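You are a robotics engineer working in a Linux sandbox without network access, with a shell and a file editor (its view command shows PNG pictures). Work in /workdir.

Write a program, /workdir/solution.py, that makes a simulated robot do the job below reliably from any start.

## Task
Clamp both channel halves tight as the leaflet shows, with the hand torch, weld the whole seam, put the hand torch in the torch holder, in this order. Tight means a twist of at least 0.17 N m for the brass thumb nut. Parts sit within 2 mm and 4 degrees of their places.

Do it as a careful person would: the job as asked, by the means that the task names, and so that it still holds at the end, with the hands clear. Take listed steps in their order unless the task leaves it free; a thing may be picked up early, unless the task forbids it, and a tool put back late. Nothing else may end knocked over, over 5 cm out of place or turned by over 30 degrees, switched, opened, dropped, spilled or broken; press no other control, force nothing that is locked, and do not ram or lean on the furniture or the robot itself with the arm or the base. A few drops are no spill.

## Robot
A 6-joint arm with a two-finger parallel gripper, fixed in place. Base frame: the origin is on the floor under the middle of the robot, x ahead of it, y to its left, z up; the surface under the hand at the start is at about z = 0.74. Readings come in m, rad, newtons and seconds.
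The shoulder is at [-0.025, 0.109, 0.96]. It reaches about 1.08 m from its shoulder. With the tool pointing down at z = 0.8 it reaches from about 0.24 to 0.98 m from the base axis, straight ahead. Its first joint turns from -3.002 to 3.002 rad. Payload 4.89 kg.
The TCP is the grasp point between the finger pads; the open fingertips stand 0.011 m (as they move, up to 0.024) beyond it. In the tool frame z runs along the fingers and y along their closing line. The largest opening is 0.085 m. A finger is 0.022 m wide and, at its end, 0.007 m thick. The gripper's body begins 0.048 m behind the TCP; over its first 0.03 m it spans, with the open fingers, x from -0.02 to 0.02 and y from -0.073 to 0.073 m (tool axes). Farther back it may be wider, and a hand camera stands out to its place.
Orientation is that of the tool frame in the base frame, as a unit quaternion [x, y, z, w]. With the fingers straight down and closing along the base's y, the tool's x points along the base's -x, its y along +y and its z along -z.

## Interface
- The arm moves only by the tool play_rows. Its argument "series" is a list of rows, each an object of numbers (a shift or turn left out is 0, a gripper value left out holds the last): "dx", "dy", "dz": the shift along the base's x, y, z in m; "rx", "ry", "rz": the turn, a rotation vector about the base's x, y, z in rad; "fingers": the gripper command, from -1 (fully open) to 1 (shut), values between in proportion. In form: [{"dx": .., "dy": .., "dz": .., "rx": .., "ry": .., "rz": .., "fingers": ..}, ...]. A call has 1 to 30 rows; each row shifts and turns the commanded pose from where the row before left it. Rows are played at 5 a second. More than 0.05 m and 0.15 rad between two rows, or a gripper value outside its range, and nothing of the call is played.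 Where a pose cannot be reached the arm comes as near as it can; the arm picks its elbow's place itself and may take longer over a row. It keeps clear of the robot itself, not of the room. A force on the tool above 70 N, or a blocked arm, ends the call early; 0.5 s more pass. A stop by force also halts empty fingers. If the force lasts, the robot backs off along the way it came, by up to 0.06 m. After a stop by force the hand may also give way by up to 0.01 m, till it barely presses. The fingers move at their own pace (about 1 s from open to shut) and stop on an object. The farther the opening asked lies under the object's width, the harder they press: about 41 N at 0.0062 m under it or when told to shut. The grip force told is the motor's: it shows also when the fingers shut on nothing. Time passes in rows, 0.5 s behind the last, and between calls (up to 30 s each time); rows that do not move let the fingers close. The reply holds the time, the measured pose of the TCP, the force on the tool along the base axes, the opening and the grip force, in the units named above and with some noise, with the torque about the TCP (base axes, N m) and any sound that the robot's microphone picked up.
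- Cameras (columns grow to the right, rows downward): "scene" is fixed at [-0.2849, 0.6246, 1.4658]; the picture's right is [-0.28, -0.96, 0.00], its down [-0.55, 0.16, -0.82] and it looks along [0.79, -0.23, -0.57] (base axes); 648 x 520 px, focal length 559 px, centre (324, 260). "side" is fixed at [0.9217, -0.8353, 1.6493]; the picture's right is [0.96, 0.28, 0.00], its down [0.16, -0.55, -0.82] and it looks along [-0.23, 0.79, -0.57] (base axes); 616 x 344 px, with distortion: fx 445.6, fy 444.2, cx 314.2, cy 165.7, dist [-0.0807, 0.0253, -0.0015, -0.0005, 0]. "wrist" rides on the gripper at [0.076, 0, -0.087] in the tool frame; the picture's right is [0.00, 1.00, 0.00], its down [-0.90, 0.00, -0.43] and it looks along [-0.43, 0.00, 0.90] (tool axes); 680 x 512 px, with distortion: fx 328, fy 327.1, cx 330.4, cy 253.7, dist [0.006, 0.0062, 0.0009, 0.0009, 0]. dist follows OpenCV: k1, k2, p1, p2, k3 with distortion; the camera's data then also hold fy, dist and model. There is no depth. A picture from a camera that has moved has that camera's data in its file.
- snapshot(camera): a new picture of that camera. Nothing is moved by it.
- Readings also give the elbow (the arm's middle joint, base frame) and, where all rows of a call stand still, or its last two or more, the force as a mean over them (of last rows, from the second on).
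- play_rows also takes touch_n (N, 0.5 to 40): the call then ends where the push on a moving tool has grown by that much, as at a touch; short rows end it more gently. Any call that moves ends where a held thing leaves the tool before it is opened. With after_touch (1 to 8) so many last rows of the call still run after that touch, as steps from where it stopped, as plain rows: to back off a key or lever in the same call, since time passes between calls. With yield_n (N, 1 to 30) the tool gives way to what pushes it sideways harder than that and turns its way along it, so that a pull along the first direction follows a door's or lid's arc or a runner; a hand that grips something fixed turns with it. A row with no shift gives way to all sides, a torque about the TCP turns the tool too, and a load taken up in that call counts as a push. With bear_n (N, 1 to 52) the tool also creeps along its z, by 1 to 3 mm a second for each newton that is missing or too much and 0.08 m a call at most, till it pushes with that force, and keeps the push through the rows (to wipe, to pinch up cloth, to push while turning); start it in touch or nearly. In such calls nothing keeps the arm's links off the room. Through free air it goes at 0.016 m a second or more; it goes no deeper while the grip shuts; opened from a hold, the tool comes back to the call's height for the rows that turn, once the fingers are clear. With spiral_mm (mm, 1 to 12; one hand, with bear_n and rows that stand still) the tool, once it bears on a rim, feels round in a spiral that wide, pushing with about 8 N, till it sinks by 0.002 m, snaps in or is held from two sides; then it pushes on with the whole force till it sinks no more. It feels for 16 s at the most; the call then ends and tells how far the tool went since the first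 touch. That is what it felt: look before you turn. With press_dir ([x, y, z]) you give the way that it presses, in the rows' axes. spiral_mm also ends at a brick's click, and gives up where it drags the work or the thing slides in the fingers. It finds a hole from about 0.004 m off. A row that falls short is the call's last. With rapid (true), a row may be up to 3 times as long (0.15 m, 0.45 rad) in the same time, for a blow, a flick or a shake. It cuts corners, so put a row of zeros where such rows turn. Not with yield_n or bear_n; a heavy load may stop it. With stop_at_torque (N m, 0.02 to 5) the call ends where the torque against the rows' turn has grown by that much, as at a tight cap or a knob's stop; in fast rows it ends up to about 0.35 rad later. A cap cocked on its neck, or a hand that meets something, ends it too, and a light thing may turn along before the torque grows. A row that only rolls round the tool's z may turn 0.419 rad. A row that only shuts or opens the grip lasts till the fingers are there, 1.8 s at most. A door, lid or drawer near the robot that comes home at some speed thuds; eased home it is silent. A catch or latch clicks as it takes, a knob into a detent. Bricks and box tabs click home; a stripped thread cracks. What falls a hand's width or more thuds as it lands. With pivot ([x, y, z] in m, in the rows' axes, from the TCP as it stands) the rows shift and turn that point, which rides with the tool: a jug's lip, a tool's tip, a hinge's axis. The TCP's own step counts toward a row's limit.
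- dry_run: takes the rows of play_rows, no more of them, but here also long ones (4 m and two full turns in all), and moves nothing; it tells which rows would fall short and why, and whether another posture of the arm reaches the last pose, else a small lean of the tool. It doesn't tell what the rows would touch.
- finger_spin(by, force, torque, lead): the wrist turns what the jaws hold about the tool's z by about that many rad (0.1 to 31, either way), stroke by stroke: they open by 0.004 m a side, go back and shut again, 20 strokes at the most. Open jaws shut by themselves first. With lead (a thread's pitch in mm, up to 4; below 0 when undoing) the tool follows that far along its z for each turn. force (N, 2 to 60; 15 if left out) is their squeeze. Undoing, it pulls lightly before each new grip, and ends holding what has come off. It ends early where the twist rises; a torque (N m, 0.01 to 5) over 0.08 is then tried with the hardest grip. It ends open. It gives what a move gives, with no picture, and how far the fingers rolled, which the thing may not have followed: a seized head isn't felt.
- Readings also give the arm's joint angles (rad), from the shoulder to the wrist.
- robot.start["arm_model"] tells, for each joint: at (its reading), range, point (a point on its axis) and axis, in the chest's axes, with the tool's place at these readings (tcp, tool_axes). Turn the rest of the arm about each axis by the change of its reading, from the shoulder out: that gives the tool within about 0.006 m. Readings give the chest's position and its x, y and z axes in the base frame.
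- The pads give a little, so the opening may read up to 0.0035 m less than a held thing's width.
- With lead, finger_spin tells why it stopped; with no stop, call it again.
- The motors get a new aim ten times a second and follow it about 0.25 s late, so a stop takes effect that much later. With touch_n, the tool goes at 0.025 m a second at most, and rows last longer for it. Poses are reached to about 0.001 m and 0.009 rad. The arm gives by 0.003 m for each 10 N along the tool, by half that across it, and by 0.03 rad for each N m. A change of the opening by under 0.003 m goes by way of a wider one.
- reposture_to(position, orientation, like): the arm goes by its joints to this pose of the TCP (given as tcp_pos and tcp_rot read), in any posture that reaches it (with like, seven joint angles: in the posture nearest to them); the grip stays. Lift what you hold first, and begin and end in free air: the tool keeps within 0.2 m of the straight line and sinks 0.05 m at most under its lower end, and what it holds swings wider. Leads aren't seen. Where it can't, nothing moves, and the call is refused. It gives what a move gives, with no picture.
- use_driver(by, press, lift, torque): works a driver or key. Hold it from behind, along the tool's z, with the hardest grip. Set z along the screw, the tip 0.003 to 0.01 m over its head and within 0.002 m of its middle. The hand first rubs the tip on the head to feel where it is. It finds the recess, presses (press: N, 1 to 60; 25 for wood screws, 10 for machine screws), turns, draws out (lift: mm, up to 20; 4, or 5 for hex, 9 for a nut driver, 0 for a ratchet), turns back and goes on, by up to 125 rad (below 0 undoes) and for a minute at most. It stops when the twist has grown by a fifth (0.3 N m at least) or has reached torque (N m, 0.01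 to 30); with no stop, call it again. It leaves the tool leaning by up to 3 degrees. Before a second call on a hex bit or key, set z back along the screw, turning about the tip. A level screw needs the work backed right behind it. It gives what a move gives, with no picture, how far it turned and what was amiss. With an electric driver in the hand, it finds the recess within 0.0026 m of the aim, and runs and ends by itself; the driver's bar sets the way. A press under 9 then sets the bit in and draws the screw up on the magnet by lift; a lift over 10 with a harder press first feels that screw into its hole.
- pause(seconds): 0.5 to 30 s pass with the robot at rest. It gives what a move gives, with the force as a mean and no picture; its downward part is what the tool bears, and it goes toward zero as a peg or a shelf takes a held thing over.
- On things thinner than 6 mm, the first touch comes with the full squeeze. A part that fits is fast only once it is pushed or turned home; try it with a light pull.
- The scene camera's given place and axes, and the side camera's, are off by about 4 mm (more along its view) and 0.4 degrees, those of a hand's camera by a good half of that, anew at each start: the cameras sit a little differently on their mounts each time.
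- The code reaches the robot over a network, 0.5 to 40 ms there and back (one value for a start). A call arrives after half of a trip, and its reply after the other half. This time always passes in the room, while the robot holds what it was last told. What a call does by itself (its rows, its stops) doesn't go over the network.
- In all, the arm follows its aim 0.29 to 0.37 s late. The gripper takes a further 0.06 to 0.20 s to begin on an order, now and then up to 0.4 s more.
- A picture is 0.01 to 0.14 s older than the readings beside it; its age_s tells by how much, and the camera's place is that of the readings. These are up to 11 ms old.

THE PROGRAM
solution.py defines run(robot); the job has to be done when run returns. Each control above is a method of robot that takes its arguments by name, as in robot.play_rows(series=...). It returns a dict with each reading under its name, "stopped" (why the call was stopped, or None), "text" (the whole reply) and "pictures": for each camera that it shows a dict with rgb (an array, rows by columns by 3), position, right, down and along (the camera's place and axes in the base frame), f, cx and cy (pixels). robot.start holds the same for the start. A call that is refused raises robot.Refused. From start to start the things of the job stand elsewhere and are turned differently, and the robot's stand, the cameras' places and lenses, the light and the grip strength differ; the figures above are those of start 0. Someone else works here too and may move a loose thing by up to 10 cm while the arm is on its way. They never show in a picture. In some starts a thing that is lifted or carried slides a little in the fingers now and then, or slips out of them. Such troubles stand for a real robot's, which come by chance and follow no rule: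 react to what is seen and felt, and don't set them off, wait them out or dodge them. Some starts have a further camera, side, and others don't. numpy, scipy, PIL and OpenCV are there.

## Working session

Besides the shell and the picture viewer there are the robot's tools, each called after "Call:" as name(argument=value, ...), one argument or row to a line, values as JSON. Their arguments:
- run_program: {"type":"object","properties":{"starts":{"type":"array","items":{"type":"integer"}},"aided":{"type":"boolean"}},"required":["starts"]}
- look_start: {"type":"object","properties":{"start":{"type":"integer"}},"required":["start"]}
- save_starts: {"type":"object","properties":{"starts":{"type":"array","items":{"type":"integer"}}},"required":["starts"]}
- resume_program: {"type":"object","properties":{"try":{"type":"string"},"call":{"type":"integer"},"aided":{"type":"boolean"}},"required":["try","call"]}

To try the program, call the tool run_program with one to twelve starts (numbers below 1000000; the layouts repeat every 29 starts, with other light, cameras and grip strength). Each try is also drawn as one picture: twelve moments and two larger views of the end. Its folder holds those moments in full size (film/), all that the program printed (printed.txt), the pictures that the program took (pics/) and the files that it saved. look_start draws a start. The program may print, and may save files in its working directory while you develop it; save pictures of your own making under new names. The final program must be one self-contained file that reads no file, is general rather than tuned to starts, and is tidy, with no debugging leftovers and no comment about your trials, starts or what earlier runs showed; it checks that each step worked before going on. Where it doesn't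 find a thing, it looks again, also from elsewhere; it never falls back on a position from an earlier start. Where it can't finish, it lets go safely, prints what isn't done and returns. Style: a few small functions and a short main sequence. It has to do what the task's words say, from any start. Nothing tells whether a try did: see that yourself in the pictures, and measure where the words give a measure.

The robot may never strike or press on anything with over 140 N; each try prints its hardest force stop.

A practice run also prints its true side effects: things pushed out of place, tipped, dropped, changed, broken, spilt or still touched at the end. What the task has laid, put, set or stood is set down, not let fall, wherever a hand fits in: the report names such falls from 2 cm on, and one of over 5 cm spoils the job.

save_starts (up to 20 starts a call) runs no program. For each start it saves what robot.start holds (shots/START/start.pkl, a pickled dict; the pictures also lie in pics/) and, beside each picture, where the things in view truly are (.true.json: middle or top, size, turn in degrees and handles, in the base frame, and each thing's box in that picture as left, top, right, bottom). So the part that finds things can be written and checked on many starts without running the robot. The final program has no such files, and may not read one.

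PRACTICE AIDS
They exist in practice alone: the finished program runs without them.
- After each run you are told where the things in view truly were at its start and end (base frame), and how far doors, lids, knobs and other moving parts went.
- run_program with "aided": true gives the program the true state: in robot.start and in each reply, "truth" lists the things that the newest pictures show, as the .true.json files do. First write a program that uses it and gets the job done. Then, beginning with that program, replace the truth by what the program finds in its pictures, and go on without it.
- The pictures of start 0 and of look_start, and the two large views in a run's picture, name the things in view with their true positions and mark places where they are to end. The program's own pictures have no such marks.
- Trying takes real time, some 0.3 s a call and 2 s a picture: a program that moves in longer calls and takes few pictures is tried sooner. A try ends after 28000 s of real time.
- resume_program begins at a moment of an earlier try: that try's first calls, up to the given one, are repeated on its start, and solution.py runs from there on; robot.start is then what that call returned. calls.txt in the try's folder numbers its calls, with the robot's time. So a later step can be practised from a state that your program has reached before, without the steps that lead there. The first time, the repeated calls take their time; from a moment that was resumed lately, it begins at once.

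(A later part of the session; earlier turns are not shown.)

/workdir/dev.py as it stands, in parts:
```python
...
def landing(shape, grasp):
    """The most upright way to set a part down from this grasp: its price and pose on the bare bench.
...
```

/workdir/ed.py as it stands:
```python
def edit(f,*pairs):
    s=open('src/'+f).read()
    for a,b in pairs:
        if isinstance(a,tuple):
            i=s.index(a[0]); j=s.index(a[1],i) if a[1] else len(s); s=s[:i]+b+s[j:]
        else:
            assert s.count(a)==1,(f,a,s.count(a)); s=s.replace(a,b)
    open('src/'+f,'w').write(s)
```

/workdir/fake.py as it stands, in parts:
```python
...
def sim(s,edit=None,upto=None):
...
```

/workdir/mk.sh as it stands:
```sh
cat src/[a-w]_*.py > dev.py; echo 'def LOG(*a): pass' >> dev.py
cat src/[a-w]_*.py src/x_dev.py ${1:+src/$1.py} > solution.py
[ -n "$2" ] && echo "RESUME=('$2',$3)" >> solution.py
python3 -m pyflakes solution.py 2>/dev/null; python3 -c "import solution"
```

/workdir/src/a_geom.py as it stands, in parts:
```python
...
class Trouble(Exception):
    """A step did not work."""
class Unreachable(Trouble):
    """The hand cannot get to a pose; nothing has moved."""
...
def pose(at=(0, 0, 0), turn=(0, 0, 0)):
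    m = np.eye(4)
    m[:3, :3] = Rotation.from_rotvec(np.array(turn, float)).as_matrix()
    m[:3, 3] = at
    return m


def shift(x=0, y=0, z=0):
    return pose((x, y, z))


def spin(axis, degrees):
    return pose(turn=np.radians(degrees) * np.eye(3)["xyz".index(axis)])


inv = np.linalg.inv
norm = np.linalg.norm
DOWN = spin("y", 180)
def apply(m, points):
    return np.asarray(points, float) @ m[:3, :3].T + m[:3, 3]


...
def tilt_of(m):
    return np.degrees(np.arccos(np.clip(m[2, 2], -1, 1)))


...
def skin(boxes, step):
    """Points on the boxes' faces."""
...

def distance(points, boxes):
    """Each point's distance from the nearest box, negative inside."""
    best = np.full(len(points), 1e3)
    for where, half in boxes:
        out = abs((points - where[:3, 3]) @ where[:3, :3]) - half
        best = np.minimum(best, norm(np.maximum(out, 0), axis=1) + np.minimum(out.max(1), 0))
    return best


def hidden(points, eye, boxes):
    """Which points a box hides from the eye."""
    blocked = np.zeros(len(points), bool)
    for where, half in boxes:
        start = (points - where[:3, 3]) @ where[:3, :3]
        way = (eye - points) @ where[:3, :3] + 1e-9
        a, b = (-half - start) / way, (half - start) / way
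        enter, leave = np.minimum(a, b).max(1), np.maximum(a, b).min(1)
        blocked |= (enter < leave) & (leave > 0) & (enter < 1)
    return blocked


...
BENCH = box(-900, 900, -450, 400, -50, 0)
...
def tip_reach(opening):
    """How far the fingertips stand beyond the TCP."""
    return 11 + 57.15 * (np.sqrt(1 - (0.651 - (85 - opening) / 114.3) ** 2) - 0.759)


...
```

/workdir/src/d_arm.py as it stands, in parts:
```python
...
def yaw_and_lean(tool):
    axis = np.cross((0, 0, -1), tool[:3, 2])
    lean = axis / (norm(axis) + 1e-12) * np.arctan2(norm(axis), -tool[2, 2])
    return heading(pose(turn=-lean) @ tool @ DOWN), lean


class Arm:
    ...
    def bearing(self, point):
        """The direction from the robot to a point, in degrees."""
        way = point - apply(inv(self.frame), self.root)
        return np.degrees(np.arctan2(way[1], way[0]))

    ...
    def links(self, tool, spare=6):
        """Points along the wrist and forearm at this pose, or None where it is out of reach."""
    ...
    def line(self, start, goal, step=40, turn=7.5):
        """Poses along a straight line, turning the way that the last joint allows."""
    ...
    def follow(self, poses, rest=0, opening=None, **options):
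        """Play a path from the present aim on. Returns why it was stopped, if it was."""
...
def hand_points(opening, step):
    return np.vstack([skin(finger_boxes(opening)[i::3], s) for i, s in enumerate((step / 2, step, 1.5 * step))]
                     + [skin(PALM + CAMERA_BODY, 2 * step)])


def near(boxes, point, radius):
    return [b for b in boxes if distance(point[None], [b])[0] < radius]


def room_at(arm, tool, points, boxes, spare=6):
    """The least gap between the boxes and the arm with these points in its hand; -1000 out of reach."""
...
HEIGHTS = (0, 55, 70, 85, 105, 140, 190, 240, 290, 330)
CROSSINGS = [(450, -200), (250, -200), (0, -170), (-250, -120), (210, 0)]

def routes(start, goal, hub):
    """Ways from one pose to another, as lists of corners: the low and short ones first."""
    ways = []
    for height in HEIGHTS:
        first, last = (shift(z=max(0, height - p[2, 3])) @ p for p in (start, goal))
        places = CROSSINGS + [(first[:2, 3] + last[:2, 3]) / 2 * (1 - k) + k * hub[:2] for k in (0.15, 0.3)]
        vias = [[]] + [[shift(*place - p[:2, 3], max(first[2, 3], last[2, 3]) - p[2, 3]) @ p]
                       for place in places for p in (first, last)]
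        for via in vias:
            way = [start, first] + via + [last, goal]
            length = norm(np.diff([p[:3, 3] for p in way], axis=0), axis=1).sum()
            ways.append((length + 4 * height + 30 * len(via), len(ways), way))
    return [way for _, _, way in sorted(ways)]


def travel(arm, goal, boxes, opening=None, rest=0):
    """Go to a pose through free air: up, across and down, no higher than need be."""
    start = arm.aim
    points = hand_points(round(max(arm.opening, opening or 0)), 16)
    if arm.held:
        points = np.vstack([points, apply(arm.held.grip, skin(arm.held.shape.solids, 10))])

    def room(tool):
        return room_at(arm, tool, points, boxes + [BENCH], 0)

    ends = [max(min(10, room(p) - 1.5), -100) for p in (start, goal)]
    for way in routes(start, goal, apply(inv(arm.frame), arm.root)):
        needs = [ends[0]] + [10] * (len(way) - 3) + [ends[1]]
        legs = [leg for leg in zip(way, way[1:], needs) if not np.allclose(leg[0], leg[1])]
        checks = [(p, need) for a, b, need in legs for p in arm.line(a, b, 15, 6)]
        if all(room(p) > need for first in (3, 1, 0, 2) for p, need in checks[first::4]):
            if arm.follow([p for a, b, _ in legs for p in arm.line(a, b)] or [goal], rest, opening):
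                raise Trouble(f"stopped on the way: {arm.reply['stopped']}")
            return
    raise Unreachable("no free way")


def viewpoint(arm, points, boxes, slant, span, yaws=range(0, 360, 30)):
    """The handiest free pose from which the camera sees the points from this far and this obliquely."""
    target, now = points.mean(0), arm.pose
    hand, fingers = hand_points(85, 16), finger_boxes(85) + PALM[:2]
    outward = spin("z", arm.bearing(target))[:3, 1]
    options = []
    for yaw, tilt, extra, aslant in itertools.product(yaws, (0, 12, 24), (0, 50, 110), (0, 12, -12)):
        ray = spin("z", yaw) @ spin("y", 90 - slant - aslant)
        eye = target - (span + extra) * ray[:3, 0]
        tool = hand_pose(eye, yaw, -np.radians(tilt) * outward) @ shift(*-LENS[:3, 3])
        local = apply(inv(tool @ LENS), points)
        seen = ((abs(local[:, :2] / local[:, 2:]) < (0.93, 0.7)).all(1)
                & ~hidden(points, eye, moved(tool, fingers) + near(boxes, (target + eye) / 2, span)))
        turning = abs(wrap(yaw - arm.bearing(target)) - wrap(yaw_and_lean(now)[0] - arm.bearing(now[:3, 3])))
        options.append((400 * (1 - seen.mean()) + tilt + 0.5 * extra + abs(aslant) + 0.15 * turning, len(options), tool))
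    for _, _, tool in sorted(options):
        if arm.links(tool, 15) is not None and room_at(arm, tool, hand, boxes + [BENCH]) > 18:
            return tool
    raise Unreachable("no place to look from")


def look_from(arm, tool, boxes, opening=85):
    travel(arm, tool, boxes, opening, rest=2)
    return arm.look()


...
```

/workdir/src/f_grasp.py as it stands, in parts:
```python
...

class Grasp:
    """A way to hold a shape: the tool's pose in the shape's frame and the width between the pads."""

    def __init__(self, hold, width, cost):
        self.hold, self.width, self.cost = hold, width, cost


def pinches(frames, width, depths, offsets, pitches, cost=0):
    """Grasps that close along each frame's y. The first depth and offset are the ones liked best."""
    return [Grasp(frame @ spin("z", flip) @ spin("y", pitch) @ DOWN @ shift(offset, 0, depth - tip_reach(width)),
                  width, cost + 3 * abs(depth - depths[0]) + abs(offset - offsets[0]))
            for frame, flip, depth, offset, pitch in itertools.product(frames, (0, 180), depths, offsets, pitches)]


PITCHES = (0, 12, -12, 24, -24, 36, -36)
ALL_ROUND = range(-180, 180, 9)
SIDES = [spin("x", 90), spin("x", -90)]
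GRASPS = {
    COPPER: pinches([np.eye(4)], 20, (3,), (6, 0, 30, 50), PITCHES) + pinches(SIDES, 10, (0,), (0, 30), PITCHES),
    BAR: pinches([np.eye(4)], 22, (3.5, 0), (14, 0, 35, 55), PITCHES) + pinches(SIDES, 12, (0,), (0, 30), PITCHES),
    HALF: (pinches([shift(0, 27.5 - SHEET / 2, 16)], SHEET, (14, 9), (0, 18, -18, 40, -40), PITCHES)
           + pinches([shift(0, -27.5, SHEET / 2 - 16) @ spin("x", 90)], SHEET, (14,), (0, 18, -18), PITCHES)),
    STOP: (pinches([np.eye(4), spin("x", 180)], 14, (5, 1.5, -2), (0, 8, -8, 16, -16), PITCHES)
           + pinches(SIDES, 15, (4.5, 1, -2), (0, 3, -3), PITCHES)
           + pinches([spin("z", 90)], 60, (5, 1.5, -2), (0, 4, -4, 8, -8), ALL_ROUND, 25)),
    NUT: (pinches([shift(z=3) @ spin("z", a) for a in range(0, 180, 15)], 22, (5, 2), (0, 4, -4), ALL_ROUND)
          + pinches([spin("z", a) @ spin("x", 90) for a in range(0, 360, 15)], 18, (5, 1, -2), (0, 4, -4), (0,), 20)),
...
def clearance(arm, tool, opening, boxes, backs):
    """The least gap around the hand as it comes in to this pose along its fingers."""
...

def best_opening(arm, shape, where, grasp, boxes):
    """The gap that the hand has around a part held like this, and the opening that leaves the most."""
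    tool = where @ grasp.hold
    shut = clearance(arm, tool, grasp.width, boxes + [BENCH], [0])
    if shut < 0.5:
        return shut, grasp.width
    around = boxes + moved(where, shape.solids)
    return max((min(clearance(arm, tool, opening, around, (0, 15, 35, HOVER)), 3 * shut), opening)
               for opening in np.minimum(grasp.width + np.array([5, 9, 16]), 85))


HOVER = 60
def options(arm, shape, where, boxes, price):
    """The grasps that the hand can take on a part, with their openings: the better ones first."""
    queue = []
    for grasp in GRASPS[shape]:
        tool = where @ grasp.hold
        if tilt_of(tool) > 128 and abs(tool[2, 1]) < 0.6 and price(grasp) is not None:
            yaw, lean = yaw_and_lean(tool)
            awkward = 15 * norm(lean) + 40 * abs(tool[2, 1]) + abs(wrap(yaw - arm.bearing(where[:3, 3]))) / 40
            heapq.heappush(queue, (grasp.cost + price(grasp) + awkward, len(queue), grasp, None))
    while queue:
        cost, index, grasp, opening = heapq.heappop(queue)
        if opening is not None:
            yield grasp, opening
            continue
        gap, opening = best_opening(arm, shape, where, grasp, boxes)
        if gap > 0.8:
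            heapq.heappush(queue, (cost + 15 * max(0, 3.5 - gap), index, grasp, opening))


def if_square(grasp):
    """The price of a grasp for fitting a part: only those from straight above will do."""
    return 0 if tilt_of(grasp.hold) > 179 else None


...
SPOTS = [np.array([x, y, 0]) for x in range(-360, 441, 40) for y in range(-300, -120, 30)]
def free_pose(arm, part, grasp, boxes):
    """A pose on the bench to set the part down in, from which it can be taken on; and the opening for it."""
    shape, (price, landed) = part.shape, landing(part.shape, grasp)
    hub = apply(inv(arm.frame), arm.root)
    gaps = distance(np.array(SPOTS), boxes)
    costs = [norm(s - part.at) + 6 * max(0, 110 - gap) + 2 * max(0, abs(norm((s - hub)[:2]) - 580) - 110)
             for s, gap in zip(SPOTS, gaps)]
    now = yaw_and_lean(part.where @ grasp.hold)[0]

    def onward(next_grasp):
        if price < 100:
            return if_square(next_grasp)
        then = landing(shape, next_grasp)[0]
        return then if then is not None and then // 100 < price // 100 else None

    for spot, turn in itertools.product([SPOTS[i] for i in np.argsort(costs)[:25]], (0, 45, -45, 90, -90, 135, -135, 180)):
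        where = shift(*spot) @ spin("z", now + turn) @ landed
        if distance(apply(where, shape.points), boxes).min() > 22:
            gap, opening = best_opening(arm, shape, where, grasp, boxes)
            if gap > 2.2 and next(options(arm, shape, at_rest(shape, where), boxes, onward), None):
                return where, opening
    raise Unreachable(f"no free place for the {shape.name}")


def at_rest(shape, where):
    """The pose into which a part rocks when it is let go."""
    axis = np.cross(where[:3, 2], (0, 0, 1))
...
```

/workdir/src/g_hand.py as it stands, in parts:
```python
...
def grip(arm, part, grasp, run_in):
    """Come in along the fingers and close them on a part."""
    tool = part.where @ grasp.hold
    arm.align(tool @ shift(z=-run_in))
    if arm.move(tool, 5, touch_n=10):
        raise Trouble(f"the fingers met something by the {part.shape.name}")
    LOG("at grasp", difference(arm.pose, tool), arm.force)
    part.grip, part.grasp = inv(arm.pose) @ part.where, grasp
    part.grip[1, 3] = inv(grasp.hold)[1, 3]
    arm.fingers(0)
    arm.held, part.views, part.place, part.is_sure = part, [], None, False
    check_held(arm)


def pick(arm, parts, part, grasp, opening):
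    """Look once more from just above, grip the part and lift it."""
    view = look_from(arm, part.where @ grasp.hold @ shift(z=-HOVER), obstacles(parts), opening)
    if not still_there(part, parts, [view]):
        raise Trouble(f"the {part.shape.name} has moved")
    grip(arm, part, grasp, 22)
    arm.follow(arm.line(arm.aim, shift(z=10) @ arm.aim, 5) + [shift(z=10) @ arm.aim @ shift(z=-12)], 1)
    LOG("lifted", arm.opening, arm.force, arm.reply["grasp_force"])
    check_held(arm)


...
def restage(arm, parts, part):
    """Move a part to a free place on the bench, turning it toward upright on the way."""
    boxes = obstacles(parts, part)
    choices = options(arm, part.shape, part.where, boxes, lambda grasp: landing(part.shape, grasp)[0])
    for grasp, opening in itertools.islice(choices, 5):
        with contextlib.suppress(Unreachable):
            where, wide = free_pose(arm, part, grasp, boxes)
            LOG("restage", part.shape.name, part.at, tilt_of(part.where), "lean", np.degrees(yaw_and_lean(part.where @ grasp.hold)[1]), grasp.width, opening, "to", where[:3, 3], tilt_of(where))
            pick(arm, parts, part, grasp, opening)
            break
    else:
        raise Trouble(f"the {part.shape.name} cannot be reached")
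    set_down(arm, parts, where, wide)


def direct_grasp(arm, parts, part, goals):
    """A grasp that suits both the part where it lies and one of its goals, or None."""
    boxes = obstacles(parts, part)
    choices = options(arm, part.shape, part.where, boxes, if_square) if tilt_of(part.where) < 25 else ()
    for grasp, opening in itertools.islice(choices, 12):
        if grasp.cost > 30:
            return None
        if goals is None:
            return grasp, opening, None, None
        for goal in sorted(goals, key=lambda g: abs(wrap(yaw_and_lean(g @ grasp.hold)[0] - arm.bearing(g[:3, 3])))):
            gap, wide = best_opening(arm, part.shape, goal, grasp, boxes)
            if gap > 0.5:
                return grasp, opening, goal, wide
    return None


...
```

```bash
cd /workdir && python3 - <<'E'
from ed import edit
edit('f_grasp.py',
(('class Grasp:','PITCHES ='),'''class Grasp:
    """A way to hold a shape: the tool's pose in the shape's frame and the width between the pads.

    The hand may come in askew, as "reach" tells; the closing pads then rock the part square.
    """

    def __init__(self, hold, width, cost, roll=0):
        pads = shift(z=tip_reach(width) - 6)
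        self.hold, self.width, self.cost = hold, width, cost + 4 * abs(roll)
        self.reach = hold @ pads @ spin("x", roll) @ inv(pads)


def pinches(frames, width, depths, offsets, pitches, cost=0, rolls=(0,)):
    """Grasps that close along each frame's y. The first depth and offset are the ones liked best."""
    return [Grasp(frame @ spin("z", flip) @ spin("y", pitch) @ DOWN @ shift(offset, 0, depth - tip_reach(width)),
                  width, cost + 3 * abs(depth - depths[0]) + abs(offset - offsets[0]), roll)
            for frame, flip, depth, offset, pitch, roll in itertools.product(
                frames, (0, 180), depths, offsets, pitches, rolls)]


'''),
('''           + pinches(SIDES, 15,''','''           + pinches([shift(x) for x in (0, 12, -12, 22, -22)], 14, (5,), (0,), PITCHES + (48, -48), 31, ROLLS)
           + pinches(SIDES, 15,'''),
('''ALL_ROUND = range''','''ROLLS = (0, 10, -10, 20, -20)
ALL_ROUND = range'''),
('''def best_opening(arm, shape, where, grasp, boxes):
    """The gap that the hand has around a part held like this, and the opening that leaves the most."""
    tool = where @ grasp.hold
    shut = clearance(arm, tool, grasp.width, boxes + [BENCH], [0])
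    if shut < 0.5:
        return shut, grasp.width
''','''def best_opening(arm, shape, where, hold, width, boxes):
    """The gap that the hand has around a part held like this, and the opening that leaves the most."""
    tool = where @ hold
    shut = clearance(arm, tool, width, boxes + [BENCH], [0])
    if shut < 0.5:
        return shut, width
'''),
("np.minimum(grasp.width + np.array([5, 9, 16]), 85))","np.minimum(width + np.array([5, 9, 16]), 85))"),
('''        tool = where @ grasp.hold
        if tilt_of(tool) > 128''','''        tool = where @ grasp.reach
        if tilt_of(tool) > 128'''),
("gap, opening = best_opening(arm, shape, where, grasp, boxes)\n        if gap > 0.8","gap, opening = best_opening(arm, shape, where, grasp.reach, grasp.width, boxes)\n        if gap > 0.8"),
("gap, opening = best_opening(arm, shape, where, grasp, boxes)\n            if gap > 2.2","gap, opening = best_opening(arm, shape, where, grasp.hold, grasp.width, boxes)\n            if gap > 2.2"),
("return 0 if tilt_of(grasp.hold) > 179 else None","return 0 if tilt_of(grasp.hold) > 179 and grasp.cost <= 30 else None"))
edit('g_hand.py',
('''    tool = part.where @ grasp.hold
    arm.align''','''    tool = part.where @ grasp.reach
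    arm.align'''),
("part.grip, part.grasp = inv(arm.pose) @ part.where, grasp","part.grip, part.grasp = inv(arm.pose) @ tool @ inv(grasp.hold), grasp"),
("look_from(arm, part.where @ grasp.hold @ shift(z=-HOVER)","look_from(arm, part.where @ grasp.reach @ shift(z=-HOVER)"),
('''        if grasp.cost > 30:
            return None
''',''),
("best_opening(arm, part.shape, goal, grasp, boxes)","best_opening(arm, part.shape, goal, grasp.hold, grasp.width, boxes)"),
("yaw_and_lean(part.where @ grasp.hold)[1]), grasp.width","yaw_and_lean(part.where @ grasp.reach)[1]), grasp.cost, grasp.width"))
edit('d_arm.py',
(('def routes(','        places = '),'''def raised(arm, tool, height):
    """The pose lifted to a height, and drawn toward the robot as far as the reach demands."""
    back = -spin("z", arm.bearing(tool[:3, 3]))[:3, 0]
    poses = [shift(*pull * back) @ shift(z=max(0, height - tool[2, 3])) @ tool for pull in range(0, 200, 10)]
    return next((p for p in poses if arm.links(p, 2) is not None), poses[0])


def routes(arm, start, goal):
    """Ways from one pose to another, as lists of corners: the low and short ones first."""
    ways, hub = [], apply(inv(arm.frame), arm.root)
    for height in HEIGHTS:
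        first, last = raised(arm, start, height), raised(arm, goal, height)
'''),
("routes(start, goal, apply(inv(arm.frame), arm.root))","routes(arm, start, goal)"))
E
sh mk.sh; OMP_NUM_THREADS=1 timeout 250 python3 fake.py 0 5 13; cat > t25.py <<'E'
from fake import *
import cProfile,pstats,signal
def h(*a): raise KeyboardInterrupt
signal.signal(signal.SIGALRM,h); signal.alarm(100)
pr=cProfile.Profile(); pr.enable()
try: print(sim(int(sys.argv[1])))
except KeyboardInterrupt:
    import traceback; traceback.print_exc(limit=8)
pr.disable(); pstats.Stats(pr).sort_stats('cumtime').print_stats(14)
E
OMP_NUM_THREADS=1 python3 t25.py 20 2>&1 | cut -c1-150 | tail -50
```

```text
0 cpu 26 sim 741 
    thumb nut [-4. -4. 14.] 0 lean [ 0. -0.  0.] 0 22 31 to [ -40. -210.    9.] 0
    side stop [431.  84.  15.] 0 lean [10. -1.  0.] 71 14 30 to [ 400. -240.   16.] 0
5 cpu 17 sim 92 
    thumb nut [-39.  -1.  16.] 15 lean [1. 3. 0.] 9 22 38 to [  40. -240.    9.] 0
    side stop [406. 120.  15.] 0 lean [15.  5.  0.] 71 14 30 to [ 400. -240.   16.] 0
    FAIL seat a side stop: no free way
13 cpu 6 sim 61 
    side stop [350. 132.  15.] 0 lean [ 12. -47.   0.] 31 14 30 to [ 400. -240.   16.] 0
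    FAIL seat a side stop: no free way
Traceback (most recent call last):
  File "/workdir/t25.py", line 6, in <module>
    try: print(sim(int(sys.argv[1])))
               ~~~^^^^^^^^^^^^^^^^^^
  File "/workdir/fake.py", line 46, in sim
    try: st[1](arm,parts,*st[2:])
         ~~~~~^^^^^^^^^^^^^^^^^^^
  File "/workdir/dev.py", line 1648, in screw_on
    start_nut(arm, parts, place)
    ~~~~~~~~~^^^^^^^^^^^^^^^^^^^
  File "/workdir/dev.py", line 1430, in start_nut
    fetch(arm, parts, NUT, None)
    ~~~~~^^^^^^^^^^^^^^^^^^^^^^^
  File "/workdir/dev.py", line 1292, in fetch
    restage(arm, parts, part)
    ~~~~~~~^^^^^^^^^^^^^^^^^^
  File "/workdir/dev.py", line 1249, in restage
    where, wide = free_pose(arm, part, grasp, boxes)
                  ~~~~~~~~~^^^^^^^^^^^^^^^^^^^^^^^^^
  File "/workdir/dev.py", line 1145, in free_pose
    if gap > 2.2 and next(options(arm, shape, at_rest(shape, where), boxes, onward), None):
                     ~~~~^^^^^^^^^^^^^^^^^^^^^^^^^^^^^^^^^^^^^^^^^^^^^^^^^^^^^^^^^^^^^^^^^
  File "/workdir/dev.py", line 1088, in options
    gap, opening = best_opening(arm, shape, where, grasp.reach, grasp.width, boxes)
                   ~~~~~~~~~~~~^^^^^^^^^^^^^^^^^^^^^^^^^^^^^^^^^^^^^^^^^^^^^^^^^^^^
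KeyboardInterrupt
         54471986 function calls (54471912 primitive calls) in 100.004 seconds

   Ordered by: cumulative time
   List reduced from 451 to 14 due to restriction <14>

   ncalls  tottime  percall  cumtime  percall filename:lineno(function)
        1    0.000    0.000  100.000  100.000 /workdir/fake.py:17(sim)
       11    0.001    0.000   94.768    8.615 /workdir/dev.py:1276(fetch)
        2    0.000    0.000   80.427   40.213 /workdir/dev.py:1243(restage)
       50    0.441    0.009   79.082    1.582 /workdir/dev.py:1074(options)
  1824474   24.956    0.000   77.348    0.000 /workdir/dev.py:95(distance)
    15557    0.157    0.000   77.190    0.005 /workdir/dev.py:615(room_at)
    11500    0.048    0.000   71.488    0.006 /workdir/dev.py:1060(best_opening)
    12283    0.080    0.000   71.430    0.006 /workdir/dev.py:1050(clearance)
        4    0.000    0.000   66.540   16.635 /workdir/dev.py:1641(screw_on)
        4    0.000    0.000   66.475   16.619 /workdir/dev.py:1428(start_nut)
        2    0.002    0.001   52.412   26.206 /workdir/dev.py:1126(free_pose)
      805    0.001    0.000   50.778    0.063 {built-in method builtins.next}
  4931047   40.623    0.000   40.623    0.000 {method 'reduce' of 'numpy.ufunc' objects}
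        7    0.000    0.000   33.024    4.718 /workdir/dev.py:1354(install)
```

```bash
cd /workdir && python3 - <<'E'
from ed import edit
edit('d_arm.py',
('''    return [b for b in boxes if distance(point[None], [b])[0] < radius]
''','''    places, halves = np.array([b[0] for b in boxes]).reshape(-1, 4, 4), np.array([b[1] for b in boxes]).reshape(-1, 3)
    out = abs(np.einsum("bi,bij->bj", point - places[:, :3, 3], places[:, :3, :3])) - halves
    return list(itertools.compress(boxes, norm(np.maximum(out, 0), axis=1) < radius))
'''))
edit('a_geom.py',
(('def distance(points','def hidden('),'''def distance(points, boxes):
    """Each point's distance from the nearest box, negative inside."""
    best, columns = np.full(len(points), 1e3), np.transpose(points)
    for where, half in boxes:
        out = abs(where[:3, :3].T @ (columns - where[:3, 3:])) - half[:, None]
        best = np.minimum(best, np.sqrt((np.maximum(out, 0) ** 2).sum(0)) + np.minimum(out.max(0), 0))
    return best


'''))
E
sh mk.sh; cat > t26.py <<'E'
from fake import *
import traceback
np.set_printoptions(precision=0,suppress=True,linewidth=200)
old=D.travel
def tr(arm,goal,boxes,*a,**k):
    try: return old(arm,goal,boxes,*a,**k)
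    except Unreachable:
        s=arm.aim; print('NO WAY',s[:3,3],yaw_and_lean(s)[0],np.degrees(yaw_and_lean(s)[1]),'->',goal[:3,3],yaw_and_lean(goal)[0],np.degrees(yaw_and_lean(goal)[1]),'held',arm.held and arm.held.shape.name,[f.name for f in traceback.extract_stack()[-4:-1]]); raise
D.travel=tr; import fake; fake.travel=tr
ofp=D.free_pose
def fp(arm,part,grasp,boxes):
    pr,l=landing(part.shape,grasp); print('free_pose',part.at,tilt_of(part.where),'price',pr,'tilt',tilt_of(l),'w',grasp.width,'lean',np.degrees(yaw_and_lean(part.where@grasp.hold)[1]),np.degrees(yaw_and_lean(l@grasp.hold)[1]),flush=True); return ofp(arm,part,grasp,boxes)
D.free_pose=fp
for s in sys.argv[1:]: print(sim(int(s)))
E
OMP_NUM_THREADS=1 timeout 100 python3 t26.py 5 13 20
```

```text
free_pose [-39.  -1.  16.] 15.000000000000043 price 3.6 tilt 0.0 w 22 lean [1. 3. 0.] [  0. -18.   0.]
free_pose [406. 120.  15.] 0.0 price 2.4000000000000012 tilt 0.0 w 14 lean [11. -4.  0.] [ -0. -12.  -0.]
NO WAY [417. 133.  56.] 70.05368885566703 [15.  5.  0.] -> [ 406. -223.   49.] 68.99999999999612 [11. -4.  0.] held side stop ['restage', 'set_down', '<lambda>']
5 cpu 8 sim 92 
    thumb nut [-39.  -1.  16.] 15 lean [1. 3. 0.] 9 22 38 to [  40. -240.    9.] 0
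    side stop [406. 120.  15.] 0 lean [15.  5.  0.] 71 14 30 to [ 400. -240.   16.] 0
    FAIL seat a side stop: no free way
free_pose [350. 132.  15.] 0.0 price 9.600000000000003 tilt 0.0 w 14 lean [ 12. -47.   0.] [ 0. 48.  0.]
NO WAY [315. 123.  46.] -166.00000000000003 [ 12. -47.   0.] -> [ 386. -263.   43.] -121.0 [ 41. -25.   0.] held side stop ['restage', 'set_down', '<lambda>']
13 cpu 2 sim 61 
    side stop [350. 132.  15.] 0 lean [ 12. -47.   0.] 31 14 30 to [ 400. -240.   16.] 0
    FAIL seat a side stop: no free way
free_pose [ 9. 11. 14.] 0.0 price 0.0 tilt 0.0 w 22 lean [ 0. -0.  0.] [-0. -0. -0.]
free_pose [ 282. -133.    9.] 180.0 price 200.0 tilt 180.0 w 22 lean [-0.  0.  0.] [ 0. -0.  0.]
```

```bash
cd /workdir && python3 - <<'E'
from ed import edit
edit('d_arm.py',
(('def routes(','def viewpoint('),'''def routes(arm, start, goal):
    """Ways from one pose to another, the low and short ones first. Corners: start, back, up, across, down."""
    ways, hub = [], apply(inv(arm.frame), arm.root)
    for height, back in itertools.product(HEIGHTS, (0, 45) if tilt_of(start) < 172 else (0,)):
        first, last = raised(arm, start @ shift(z=-back), height), raised(arm, goal, height)
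        places = CROSSINGS + [(first[:2, 3] + last[:2, 3]) / 2 * (1 - k) + k * hub[:2] for k in (0.15, 0.3)]
        vias = [[]] + [[shift(*place - p[:2, 3], max(first[2, 3], last[2, 3]) - p[2, 3]) @ p]
                       for place in places for p in (first, last)]
        for via in vias:
            way = [start, start @ shift(z=-back), first] + via + [last, goal]
            length = norm(np.diff([p[:3, 3] for p in way], axis=0), axis=1).sum()
            ways.append((length + 4 * height + 30 * len(via) + back, len(ways), way))
    return [way for _, _, way in sorted(ways)]


def travel(arm, goal, boxes, opening=None, rest=0):
    """Go to a pose through free air: up, across and down, no higher than need be."""
    start = arm.aim
    points = hand_points(round(max(arm.opening, opening or 0)), 16)
    if arm.held:
        points = np.vstack([points, apply(arm.held.grip, skin(arm.held.shape.solids, 10))])

    def room(tool):
        return room_at(arm, tool, points, boxes + [BENCH], 0)

    ends = [max(room(p) - 1.5, -100) for p in (start, goal)]
    for margin, way in itertools.product((10, 3), routes(arm, start, goal)):
        needs = np.minimum(margin, [ends[0]] * 2 + [margin] * (len(way) - 4) + [ends[1]])
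        legs = [leg for leg in zip(way, way[1:], needs) if not np.allclose(leg[0], leg[1])]
        checks = [(p, need) for a, b, need in legs for p in arm.line(a, b, 1.5 * margin, 0.6 * margin)]
        if all(room(p) > need for first in (3, 1, 0, 2) for p, need in checks[first::4]):
            pace = 4 * margin
            if arm.follow([p for a, b, _ in legs for p in arm.line(a, b, pace)] or [goal], rest, opening):
                raise Trouble(f"stopped on the way: {arm.reply['stopped']}")
            return
    raise Unreachable("no free way")


'''))
edit('f_grasp.py',
("22, (5, 2), (0, 4, -4), ALL_ROUND)","22, (5, 2, 0), (0, 4, -4), ALL_ROUND)"),
(('''    for spot, turn in itertools.product([SPOTS''','''    raise Unreachable(f"no free place'''),'''    poses = (shift(*SPOTS[i]) @ spin("z", now + turn) @ landed
             for i in np.argsort(costs)[:25] for turn in (0, 45, -45, 90, -90, 135, -135, 180))
    fits = ((where, *best_opening(arm, shape, where, grasp.hold, grasp.width, boxes))
            for where in poses if distance(apply(where, shape.points), boxes).min() > 22)
    for where, _, opening in itertools.islice((f for f in fits if f[1] > 2.2), 24):
        if next(options(arm, shape, at_rest(shape, where), boxes, onward), None):
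            return where, opening
'''))
E
sh mk.sh; OMP_NUM_THREADS=1 timeout 400 python3 t26.py 5 13 20 23
```

```text
free_pose [-39.  -1.  16.] 15.000000000000043 price 1.8000017075472925 tilt 8.537736462515939e-07 w 22 lean [-2. -6. -0.] [ 0. -9.  0.]
free_pose [406. 120.  15.] 0.0 price 2.4000000000000012 tilt 0.0 w 14 lean [11. -4.  0.] [ -0. -12.  -0.]
free_pose [298. -87.   9.] 0.0 price 5.4 tilt 0.0 w 22 lean [  2. -27.   0.] [ -0. -27.  -0.]
free_pose [ 361. -125.    9.] 0.0 price 5.4 tilt 0.0 w 22 lean [27. -5.  0.] [  0. -27.   0.]
5 cpu 18 sim 801 
    thumb nut [-39.  -1.  16.] 15 lean [-2. -6. -0.] 15 22 38 to [  40. -240.    9.] 0
    side stop [406. 120.  15.] 0 lean [15.  5.  0.] 71 14 30 to [ 400. -240.   16.] 0
    thumb nut [298. -87.   9.] 0 lean [  2. -27.   0.] 0 22 38 to [ 240. -210.    9.] 0
    thumb nut [ 361. -125.    9.] 0 lean [27. -5.  0.] 0 22 38 to [ 360. -240.    9.] 0
free_pose [350. 132.  15.] 0.0 price 9.600000000000003 tilt 0.0 w 14 lean [ 12. -47.   0.] [ 0. 48.  0.]
free_pose [299.  -2.  12.] 161.00000000000006 price 132.4 tilt 102.0 w 22 lean [ -1. -26.  -0.] [ 0. 42.  0.]
free_pose [ 240. -210.   11.] 90.00000001226809 price 9.0 tilt 0.0 w 22 lean [-26. -37.  -0.] [-0. 45.  0.]
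free_pose [ 339. -123.    9.] 0.0 price 5.4 tilt 0.0 w 22 lean [ 25. -10.   0.] [ -0. -27.  -0.]
13 cpu 18 sim 826 
    side stop [350. 132.  15.] 0 lean [ 12. -47.   0.] 31 14 30 to [ 400. -240.   16.] 0
    thumb nut [299.  -2.  12.] 161 lean [ -1. -26.  -0.] 19 22 27 to [ 240. -210.   12.] 102
    thumb nut [ 240. -210.   11.] 90 lean [-26. -37.  -0.] 9 22 38 to [ 240. -210.    9.] 0
    thumb nut [ 339. -123.    9.] 0 lean [ 25. -10.   0.] 0 22 38 to [ 320. -240.    9.] 0
free_pose [ 9. 11. 14.] 0.0 price 0.0 tilt 0.0 w 22 lean [ 0. -0.  0.] [ 0. -0.  0.]
free_pose [ 282. -133.    9.] 180.0 price 119.8 tilt 96.0 w 22 lean [ 34. -30.   0.] [ 0. 39.  0.]
free_pose [ 240. -210.   11.] 90.00000000603305 price 9.0 tilt 0.0 w 22 lean [45.  3.  0.] [ 0. 45.  0.]
20 cpu 14 sim 775 
    thumb nut [ 9. 11. 14.] 0 lean [ 0. -0.  0.] 15 22 38 to [-120. -210.    9.] 0
    thumb nut [ 282. -133.    9.] 180 lean [ 34. -30.   0.] 19 22 38 to [ 240. -210.   11.] 96
    thumb nut [ 240. -210.   11.] 90 lean [45.  3.  0.] 9 22 38 to [ 240. -210.    9.] 0
free_pose [291.   6.   9.] 0.0 price 3.6 tilt 0.0 w 22 lean [  0. -18.   0.] [  0. -18.   0.]
free_pose [ 298. -112.   12.] 162.00000000000003 price 107.2 tilt 90.0 w 22 lean [  4. -37.   0.] [-0. 36.  0.]
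free_pose [ 240. -210.   11.] 90.00000000000001 price 9.0 tilt 0.0 w 22 lean [ 11. -44.   0.] [-0. 45.  0.]
23 cpu 12 sim 784 
    thumb nut [291.   6.   9.] 0 lean [  0. -18.   0.] 0 22 38 to [ 200. -210.    9.] 0
    thumb nut [ 298. -112.   12.] 162 lean [  4. -37.   0.] 19 22 31 to [ 240. -210.   11.] 90
    thumb nut [ 240. -210.   11.] 90 lean [ 11. -44.   0.] 9 22 38 to [ 240. -210.    9.] 0
```

```bash
cd /workdir && cat > lg.sh <<'E'
# sh lg.sh run from to [pattern-to-drop]
grep -v "align\|still there\|stroke\|stop_at_torque\|nut gap\|torch in hand${4:+\|$4}" runs/$1*/full.txt | sed 's/; the commanded pose.*//; s/the tool went since the first touch/went/; s/stopped in row/row/; s/it sank and bears again, or is held from two sides/sank/; s/the force on the tool changed by as much as was asked/touch/; s/play_rows //; s/  */ /g' | cut -c1-200 | awk -F'[][]' -v a=${2:-0} -v b=${3:-9999} '$2>=a && $2<=b'
E
(OMP_NUM_THREADS=1 timeout 900 python3 fake.py > v/fake.txt 2>&1 &)
```

```text
(no output)
```

Call:
run_program(
  starts=[42],
  aided=true,
)

```text
start 42: the program ran to its end; ended at 1147 s after 524 calls; force stops 0; side effects: none; picture: runs/022_start42/film.png
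truly, at the start (base frame, m): copper backing bar middle [0.8, -0.15, 0.757], turned -90.0 degrees; side stop middle [0.571, -0.309, 0.751], turned -20.0 degrees; steel channel half middle [0.464, -0.072, 0.756], turned 138.0 degrees; blue hold-down bar middle [0.729, 0.13, 0.758], turned -90.0 degrees; side stop middle [0.797, -0.5, 0.751], turned 104.0 degrees; steel channel half middle [0.649, 0.171, 0.756], turned -109.0 degrees; blue hold-down bar middle [0.782, 0.131, 0.758], turned -87.0 degrees; brass thumb nut middle [0.542, -0.489, 0.749], turned -51.0 degrees; brass thumb nut middle [0.482, -0.326, 0.749], turned -74.0 degrees; brass thumb nut middle [0.663, -0.449, 0.752], turned 14.0 degrees; brass thumb nut middle [0.497, -0.25, 0.749], turned 134.0 degrees; hand torch middle [0.666, -0.495, 0.829], turned -90.0 degrees; seam jig middle [0.665, -0.15, 0.759], turned -90.0 degrees; torch holder top [0.645, -0.495, 0.747], turned -90.0 degrees
truly, at the end (base frame, m): copper backing bar middle [0.665, -0.15, 0.75], turned -90.0 degrees; side stop middle [0.727, -0.15, 0.758], turned -90.0 degrees; steel channel half middle [0.693, -0.149, 0.771], turned -90.0 degrees; blue hold-down bar middle [0.689, -0.151, 0.764], turned 90.0 degrees; side stop middle [0.603, -0.15, 0.758], turned 90.0 degrees; steel channel half middle [0.637, -0.15, 0.771], turned 90.0 degrees; blue hold-down bar middle [0.64, -0.149, 0.764], turned 90.0 degrees; brass thumb nut middle [0.641, -0.045, 0.779], turned 91.0 degrees; brass thumb nut middle [0.689, -0.045, 0.779], turned 66.0 degrees; brass thumb nut middle [0.641, -0.255, 0.779], turned 104.0 degrees; brass thumb nut middle [0.689, -0.255, 0.779], turned -119.0 degrees; hand torch middle [0.666, -0.495, 0.829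], turned -90.0 degrees; seam jig middle [0.665, -0.15, 0.759], turned -90.0 degrees; torch holder top [0.645, -0.495, 0.747], turned -90.0 degrees; hand torch cable middle [0.871, -0.383, 0.773]
[121] TROUBLE stopped on the way: stopped in row 18: the held thing left the tool; the commanded pose is now the measured one
[195] TROUBLE the thumb nut is not in the fingers
[513] TROUBLE the torch does not go into its holder
```

```bash
cd /workdir; grep "FAIL\|NOTE" v/fake.txt; grep -c cpu v/fake.txt; sh lg.sh 022 0 245 "at grasp\|checkpoint"; echo; awk -F'[][]' '$2>=490' runs/022*/full.txt | cut -c1-220
```

```text
29
[13] jig 0.96 [-0.58 -2. -6.66 -0. 0.06 0.03]
[29] discover copper backing bar 0 0.98 [ -0.12 134.6 17. ] 0.06 0.00
[29] discover hold-down bar 0 0.84 [-279.84 63.88 18. ] 0.12 0.00
[29] discover hold-down bar 0 0.90 [-280.71 116.29 18. ] 3.14 0.00
[29] discover channel half 0 0.82 [-320.13 -16.16 16. ] -18.41 0.00
[29] discover channel half 0 0.82 [ -77.88 -201.55 16. ] -131.85 0.00
[29] discover side stop 0 0.92 [159.31 -93.43 15.5 ] 69.89 0.00
[29] discover side stop 0 0.94 [350.39 132.14 15.5 ] 14.31 0.00
[29] discover thumb nut 0 0.74 [299.13 -1.02 9. ] -0.00 0.00
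[29] discover thumb nut 0 0.85 [ 339.29 -122.55 9. ] -0.00 0.00
[29] discover thumb nut 0 0.83 [ 176.21 -182.37 9. ] 0.00 0.00
[29] discover thumb nut 0 0.75 [ 100.17 -168.09 9. ] -0.00 0.00
[35] lifted 20.20 [ 0.5 -0.2 -3.9] 29.80
[37] in hand [-0.17 0.24 -0. -0. -0. -0.24] 0.84
[42] > {'bear_n': 10, 'spiral_mm': 3} t 98.00 F [1.3, 0.8, -3.2] M [0.02, -0.03, 0.02] w 0.02 | went: [-0.0007, 0.0008, 0.0001] / row 5: sank
[42] guided [-0.63 -0. 0.44 0.97 -0.32 0.16] [-0.43 -0.39 3.23]
[45] seated [-0.37 -0.15 -0. -0. 0. -0.03] 0.87 [-0.06 -0.04 2.52 0.01 1.89 -0.16]
[47] seated [-0.32 -0.15 -0. 0. 0. -0.02] 0.75 [-0.2 -0.07 0.81 0.85 0.83 -0.23]
[54] lifted 13.90 [-0.9 -0.5 -0.8] 29.80
[56] in hand [ 0.35 0.27 -0. -0. 0. 0.22] 0.87
[61] > {'bear_n': 10, 'spiral_mm': 3} t 133.40 F [-0.8, -0.2, 0.6] M [0.03, 0.01, -0.02] w 0.01 | went: [0.0, 0.0005, 0.0001] / row 5: sank
[61] guided [-0.01 0.58 -0.15 -0.17 -0.43 0.92] [ 0.04 -1.24 6.05]
[64] seated [-0.65 0.29 0. 0. 0. 0.61] 0.85 [-0.21 0.27 -1.23 -0.03 0.23 0.65]
[64] restage side stop [350.39 132.14 15.5 ] 0.00 lean [ 11.86 -46.51 0. ] 31 14 30 to [ 400. -240. 15.5] 0.00
[72] lifted 14.10 [-0.5 -0. -0. ] 30.30
[76] in hand [-0.05 0.22 -0. -0. 0. -0.78] 0.88
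[77] > {'touch_n': 4} t 177.20 F [0.3, -0.1, 0.6] M [0.04, 0.0, 0.01] w 0.01 | row 10: touch
[77] set down [-0.53 0.43 0.93 0.09 -0.45 -0.19] [0.1 0.3 0.6]
[83] inspect side stop [ 399.67 -239.35 15.5 ] 0.00 0.96
[89] lifted 13.80 [-0. 0.3 -1.4] 29.70
[91] in hand [ 0.48 0. -0. 0. 0. -0.29] 0.90
[93] > {'bear_n': 10, 'spiral_mm': 3} t 211.60 F [0.1, 1.1, 0.1] M [0.0, 0.0, 0.0] w 0.01 | went: [-0.0003, -0.0005, 0.0002] / row 5: sank
[93] guided [ 0.7 -0.27 -0.41 0.14 0.03 -0.16] [-0.37 -0.12 5.82]
[96] seated [ 0.18 -0.26 0. -0. -0. 0.01] 0.81 [ 0.32 -0.26 -0.46 -0.02 -0.14 -0. ]
[102] lifted 3.00 [-0.7 -0.51 -2.6 ] 25.40
[104] in hand [-0.04 0.36 0. 0. 0. -0.18] 0.89
[108] > {'touch_n': 6} t 237.90 F [-1.8, -0.1, -2.5] M [0.07, -0.02, -0.06] w 0.00 | row 9: touch
[108] laid [-0.35 0.26 -0.39 -0.24 0.07 0.14]
[108] guided [-0.35 0.26 -0.39 -0.24 0.07 0.14] [ 0.1 -1.8 -2.5]
[111] seated [-0.74 0.56 -0. 0. 0. 0.15] 0.93 [-0.79 0.57 0.12 0.02 -0.17 0.16]
[120] lifted 2.60 [-0.2 -0.21 -3.3 ] 25.40
[121] > {} t 257.80 F [-0.4, -1.0, -1.2] M [0.06, 0.01, 0.03] w 0.00 | row 18: the held thing left the tool
[121] TROUBLE stopped on the way: row 18: the held thing left the tool
[129] discover channel half 0 0.82 [-201.93 -18.25 28.83] -84.50 9.12
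[131] inspect channel half [-201.87 -18.18 29.06] 8.97 0.82
[133] inspect channel half [-201.93 -18.17 29.1 ] 8.95 0.87
[139] lifted 2.90 [ 0.3 0.2 -3.2] 25.80
[141] in hand [-0.14 0.16 -0.15 -0.02 0.13 0.42] 0.69
[145] > {'touch_n': 6} t 307.90 F [1.1, 0.6, -2.9] M [0.01, 0.01, 0.01] w 0.00 | row 9: touch
[145] laid [ 0.07 -0.42 -0.14 0.03 0.19 0.1 ]
[145] guided [ 0.07 -0.42 -0.14 0.03 0.19 0.1 ] [-0.6 1.09 -2.9 ]
[148] seated [-0.04 -0.48 0. 0. -0. -0.02] 0.75 [-0.03 -0.49 0.2 0.03 0.07 -0.02]
[155] lifted 21.80 [-0.7 -0.4 -1.3] 29.10
[158] in hand [-0.28 0.13 -0.3 -0.01 -0.33 -0.38] 0.81
[162] > {'bear_n': 10, 'spiral_mm': 3} t 356.10 F [-9.3, 2.6, 4.8] M [0.01, 0.17, -0.51] w 0.02 | went: [0.0009, 0.0, -0.0018]
[162] guided [ 0.27 1.43 -2.23 -0.91 -0.25 2.06] [-0.34 0.01 5.31]
[165] seated [ 0.21 0.59 -0. 0. 0. -0.11] 0.90 [-0.51 0.69 -2.19 0.01 -1.23 -0.2 ]
[167] seated [ 0.33 0.57 -0. 0. -0. -0.07] 0.93 [ 0.22 0.66 -0.23 0.61 -0.14 -0.11]
[175] lifted 21.90 [ 0.2 0.7 -1.1] 30.10
[178] in hand [-0.02 0.18 0.33 -0.01 -0.41 -0.18] 0.85
[182] > {'bear_n': 10, 'spiral_mm': 3} t 397.10 F [0.8, 0.2, -1.7] M [0.02, -0.04, 0.09] w 0.02 | went: [-0.0009, 0.0014, 0.0] / row 5: sank
[182] guided [-1.02 -0.67 0.37 0.47 0.05 -0.49] [-1.02 0.78 4.49]
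[185] seated [-0.97 -0.6 0. 0. -0. -0.16] 0.92 [-1.22 -0.61 -0.31 0.01 -0.29 -0.15]
[187] inspect thumb nut [ 99.89 -167.91 9.83] 1.33 0.72
[189] inspect thumb nut [ 99.9 -167.91 9.8 ] 1.60 0.68
[195] TROUBLE the thumb nut is not in the fingers
[203] discover thumb nut 0 0.84 [ 185.27 -141.4 9. ] 0.00 0.00
[205] inspect thumb nut [ 185.19 -141.47 9. ] 0.00 0.83
[211] lifted 21.30 [ 0.1 -0.4 -1.1] 29.70
[213] in hand [-0.32 0.22 0. -0. 0. 0. ] 0.64
[215] > {'bear_n': 10, 'spiral_mm': 3} t 468.40 F [1.0, 0.0, 0.2] M [-0.01, -0.03, 0.01] w 0.02 | went: [-0.0003, 0.0001, -0.0003] / row 5: sank
[215] guided [ 0.1 0.15 7.05 0.68 -0.33 -0.37] [-0.18 0.32 6.98]
[241] inspect thumb nut [ 176.06 -182.41 9. ] 0.00 0.83

[491] offsets [ 3.08 -3.16  1.2   0.41 -0.34]
[493] torch in hand [-1.19  0.38  0.01  0.17  0.44 -0.  ]
[496] torch in hand [ 2.39  2.57 -5.    1.62 -1.02  0.  ]
[498] torch in hand [ 0.25  0.27 -0.18  0.09 -0.13  0.  ]
[499] align [ 0.1   0.57 -0.42 -0.09 -0.17 -0.09]
[500]   > play_rows {'touch_n': 2} t 1106.30 F [-1.3, -0.5, -3.2] M [-0.05, -0.08, -0.2] w 0.04 | stopped in row 9: the force on the tool changed by as much as was asked; the commanded pose now lies on the row's line, as
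[500] touch [83.85  0.16 17.53] [ 0.5 -1.3 -3.2]
[501]   > play_rows {'bear_n': 5, 'press_dir': [0, 0, -1]} t 1113.00 F [-1.2, -2.3, 1.7] M [-0.39, 0.09, -0.09] w 0.04 | 
[501] pass [-85.49  -0.06  17.4 ] [ 2.3  -1.19  1.7 ]
[504] torch in hand [ 0.06 -0.1  -0.01 -0.07 -0.04  0.  ]
[504] bare []
[504] == checkpoint put the torch in its holder cpu 147.11 wall 1188.61 sim 1116.50
[506] torch in hand [ 0.14  0.78 -0.03  0.3  -0.05 -0.  ]
[509] torch in hand [ 1.57 -6.86  1.66 -3.06 -0.36  0.01]
[511] torch in hand [-2.23 -0.52 -0.   -0.28  0.85  0.  ]
[513]   > play_rows {'touch_n': 5} t 1131.40 F [-0.8, -0.3, -2.9] M [0.08, 0.09, 0.02] w 0.04 | stopped in row 6: the force on the tool changed by as much as was asked; the commanded pose now lies on the row's line, as f
[513] torch down [-0.34 -0.5   5.83  0.06  0.16 -0.37] [ 0.3 -0.8 -2.9]
[513] TROUBLE the torch does not go into its holder
[515] torch in hand [-0.26  0.17 -0.06  0.01  0.13 -0.  ]
[518] torch in hand [-0.38 -0.14 -0.04 -0.09  0.15  0.  ]
[520]   > play_rows {'touch_n': 5} t 1142.90 F [-0.7, 2.1, -0.4] M [-0.04, 0.16, -0.04] w 0.04 | stopped in row 9: the force on the tool changed by as much as was asked; the commanded pose now lies on the row's line, as 
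[520] torch down [ 0.61  0.79 -0.02  0.21 -0.02  0.25] [-2.1 -0.7 -0.4]
[523] torch home [-0.25  0.55  0.    0.   -0.    0.02] 0.97
```

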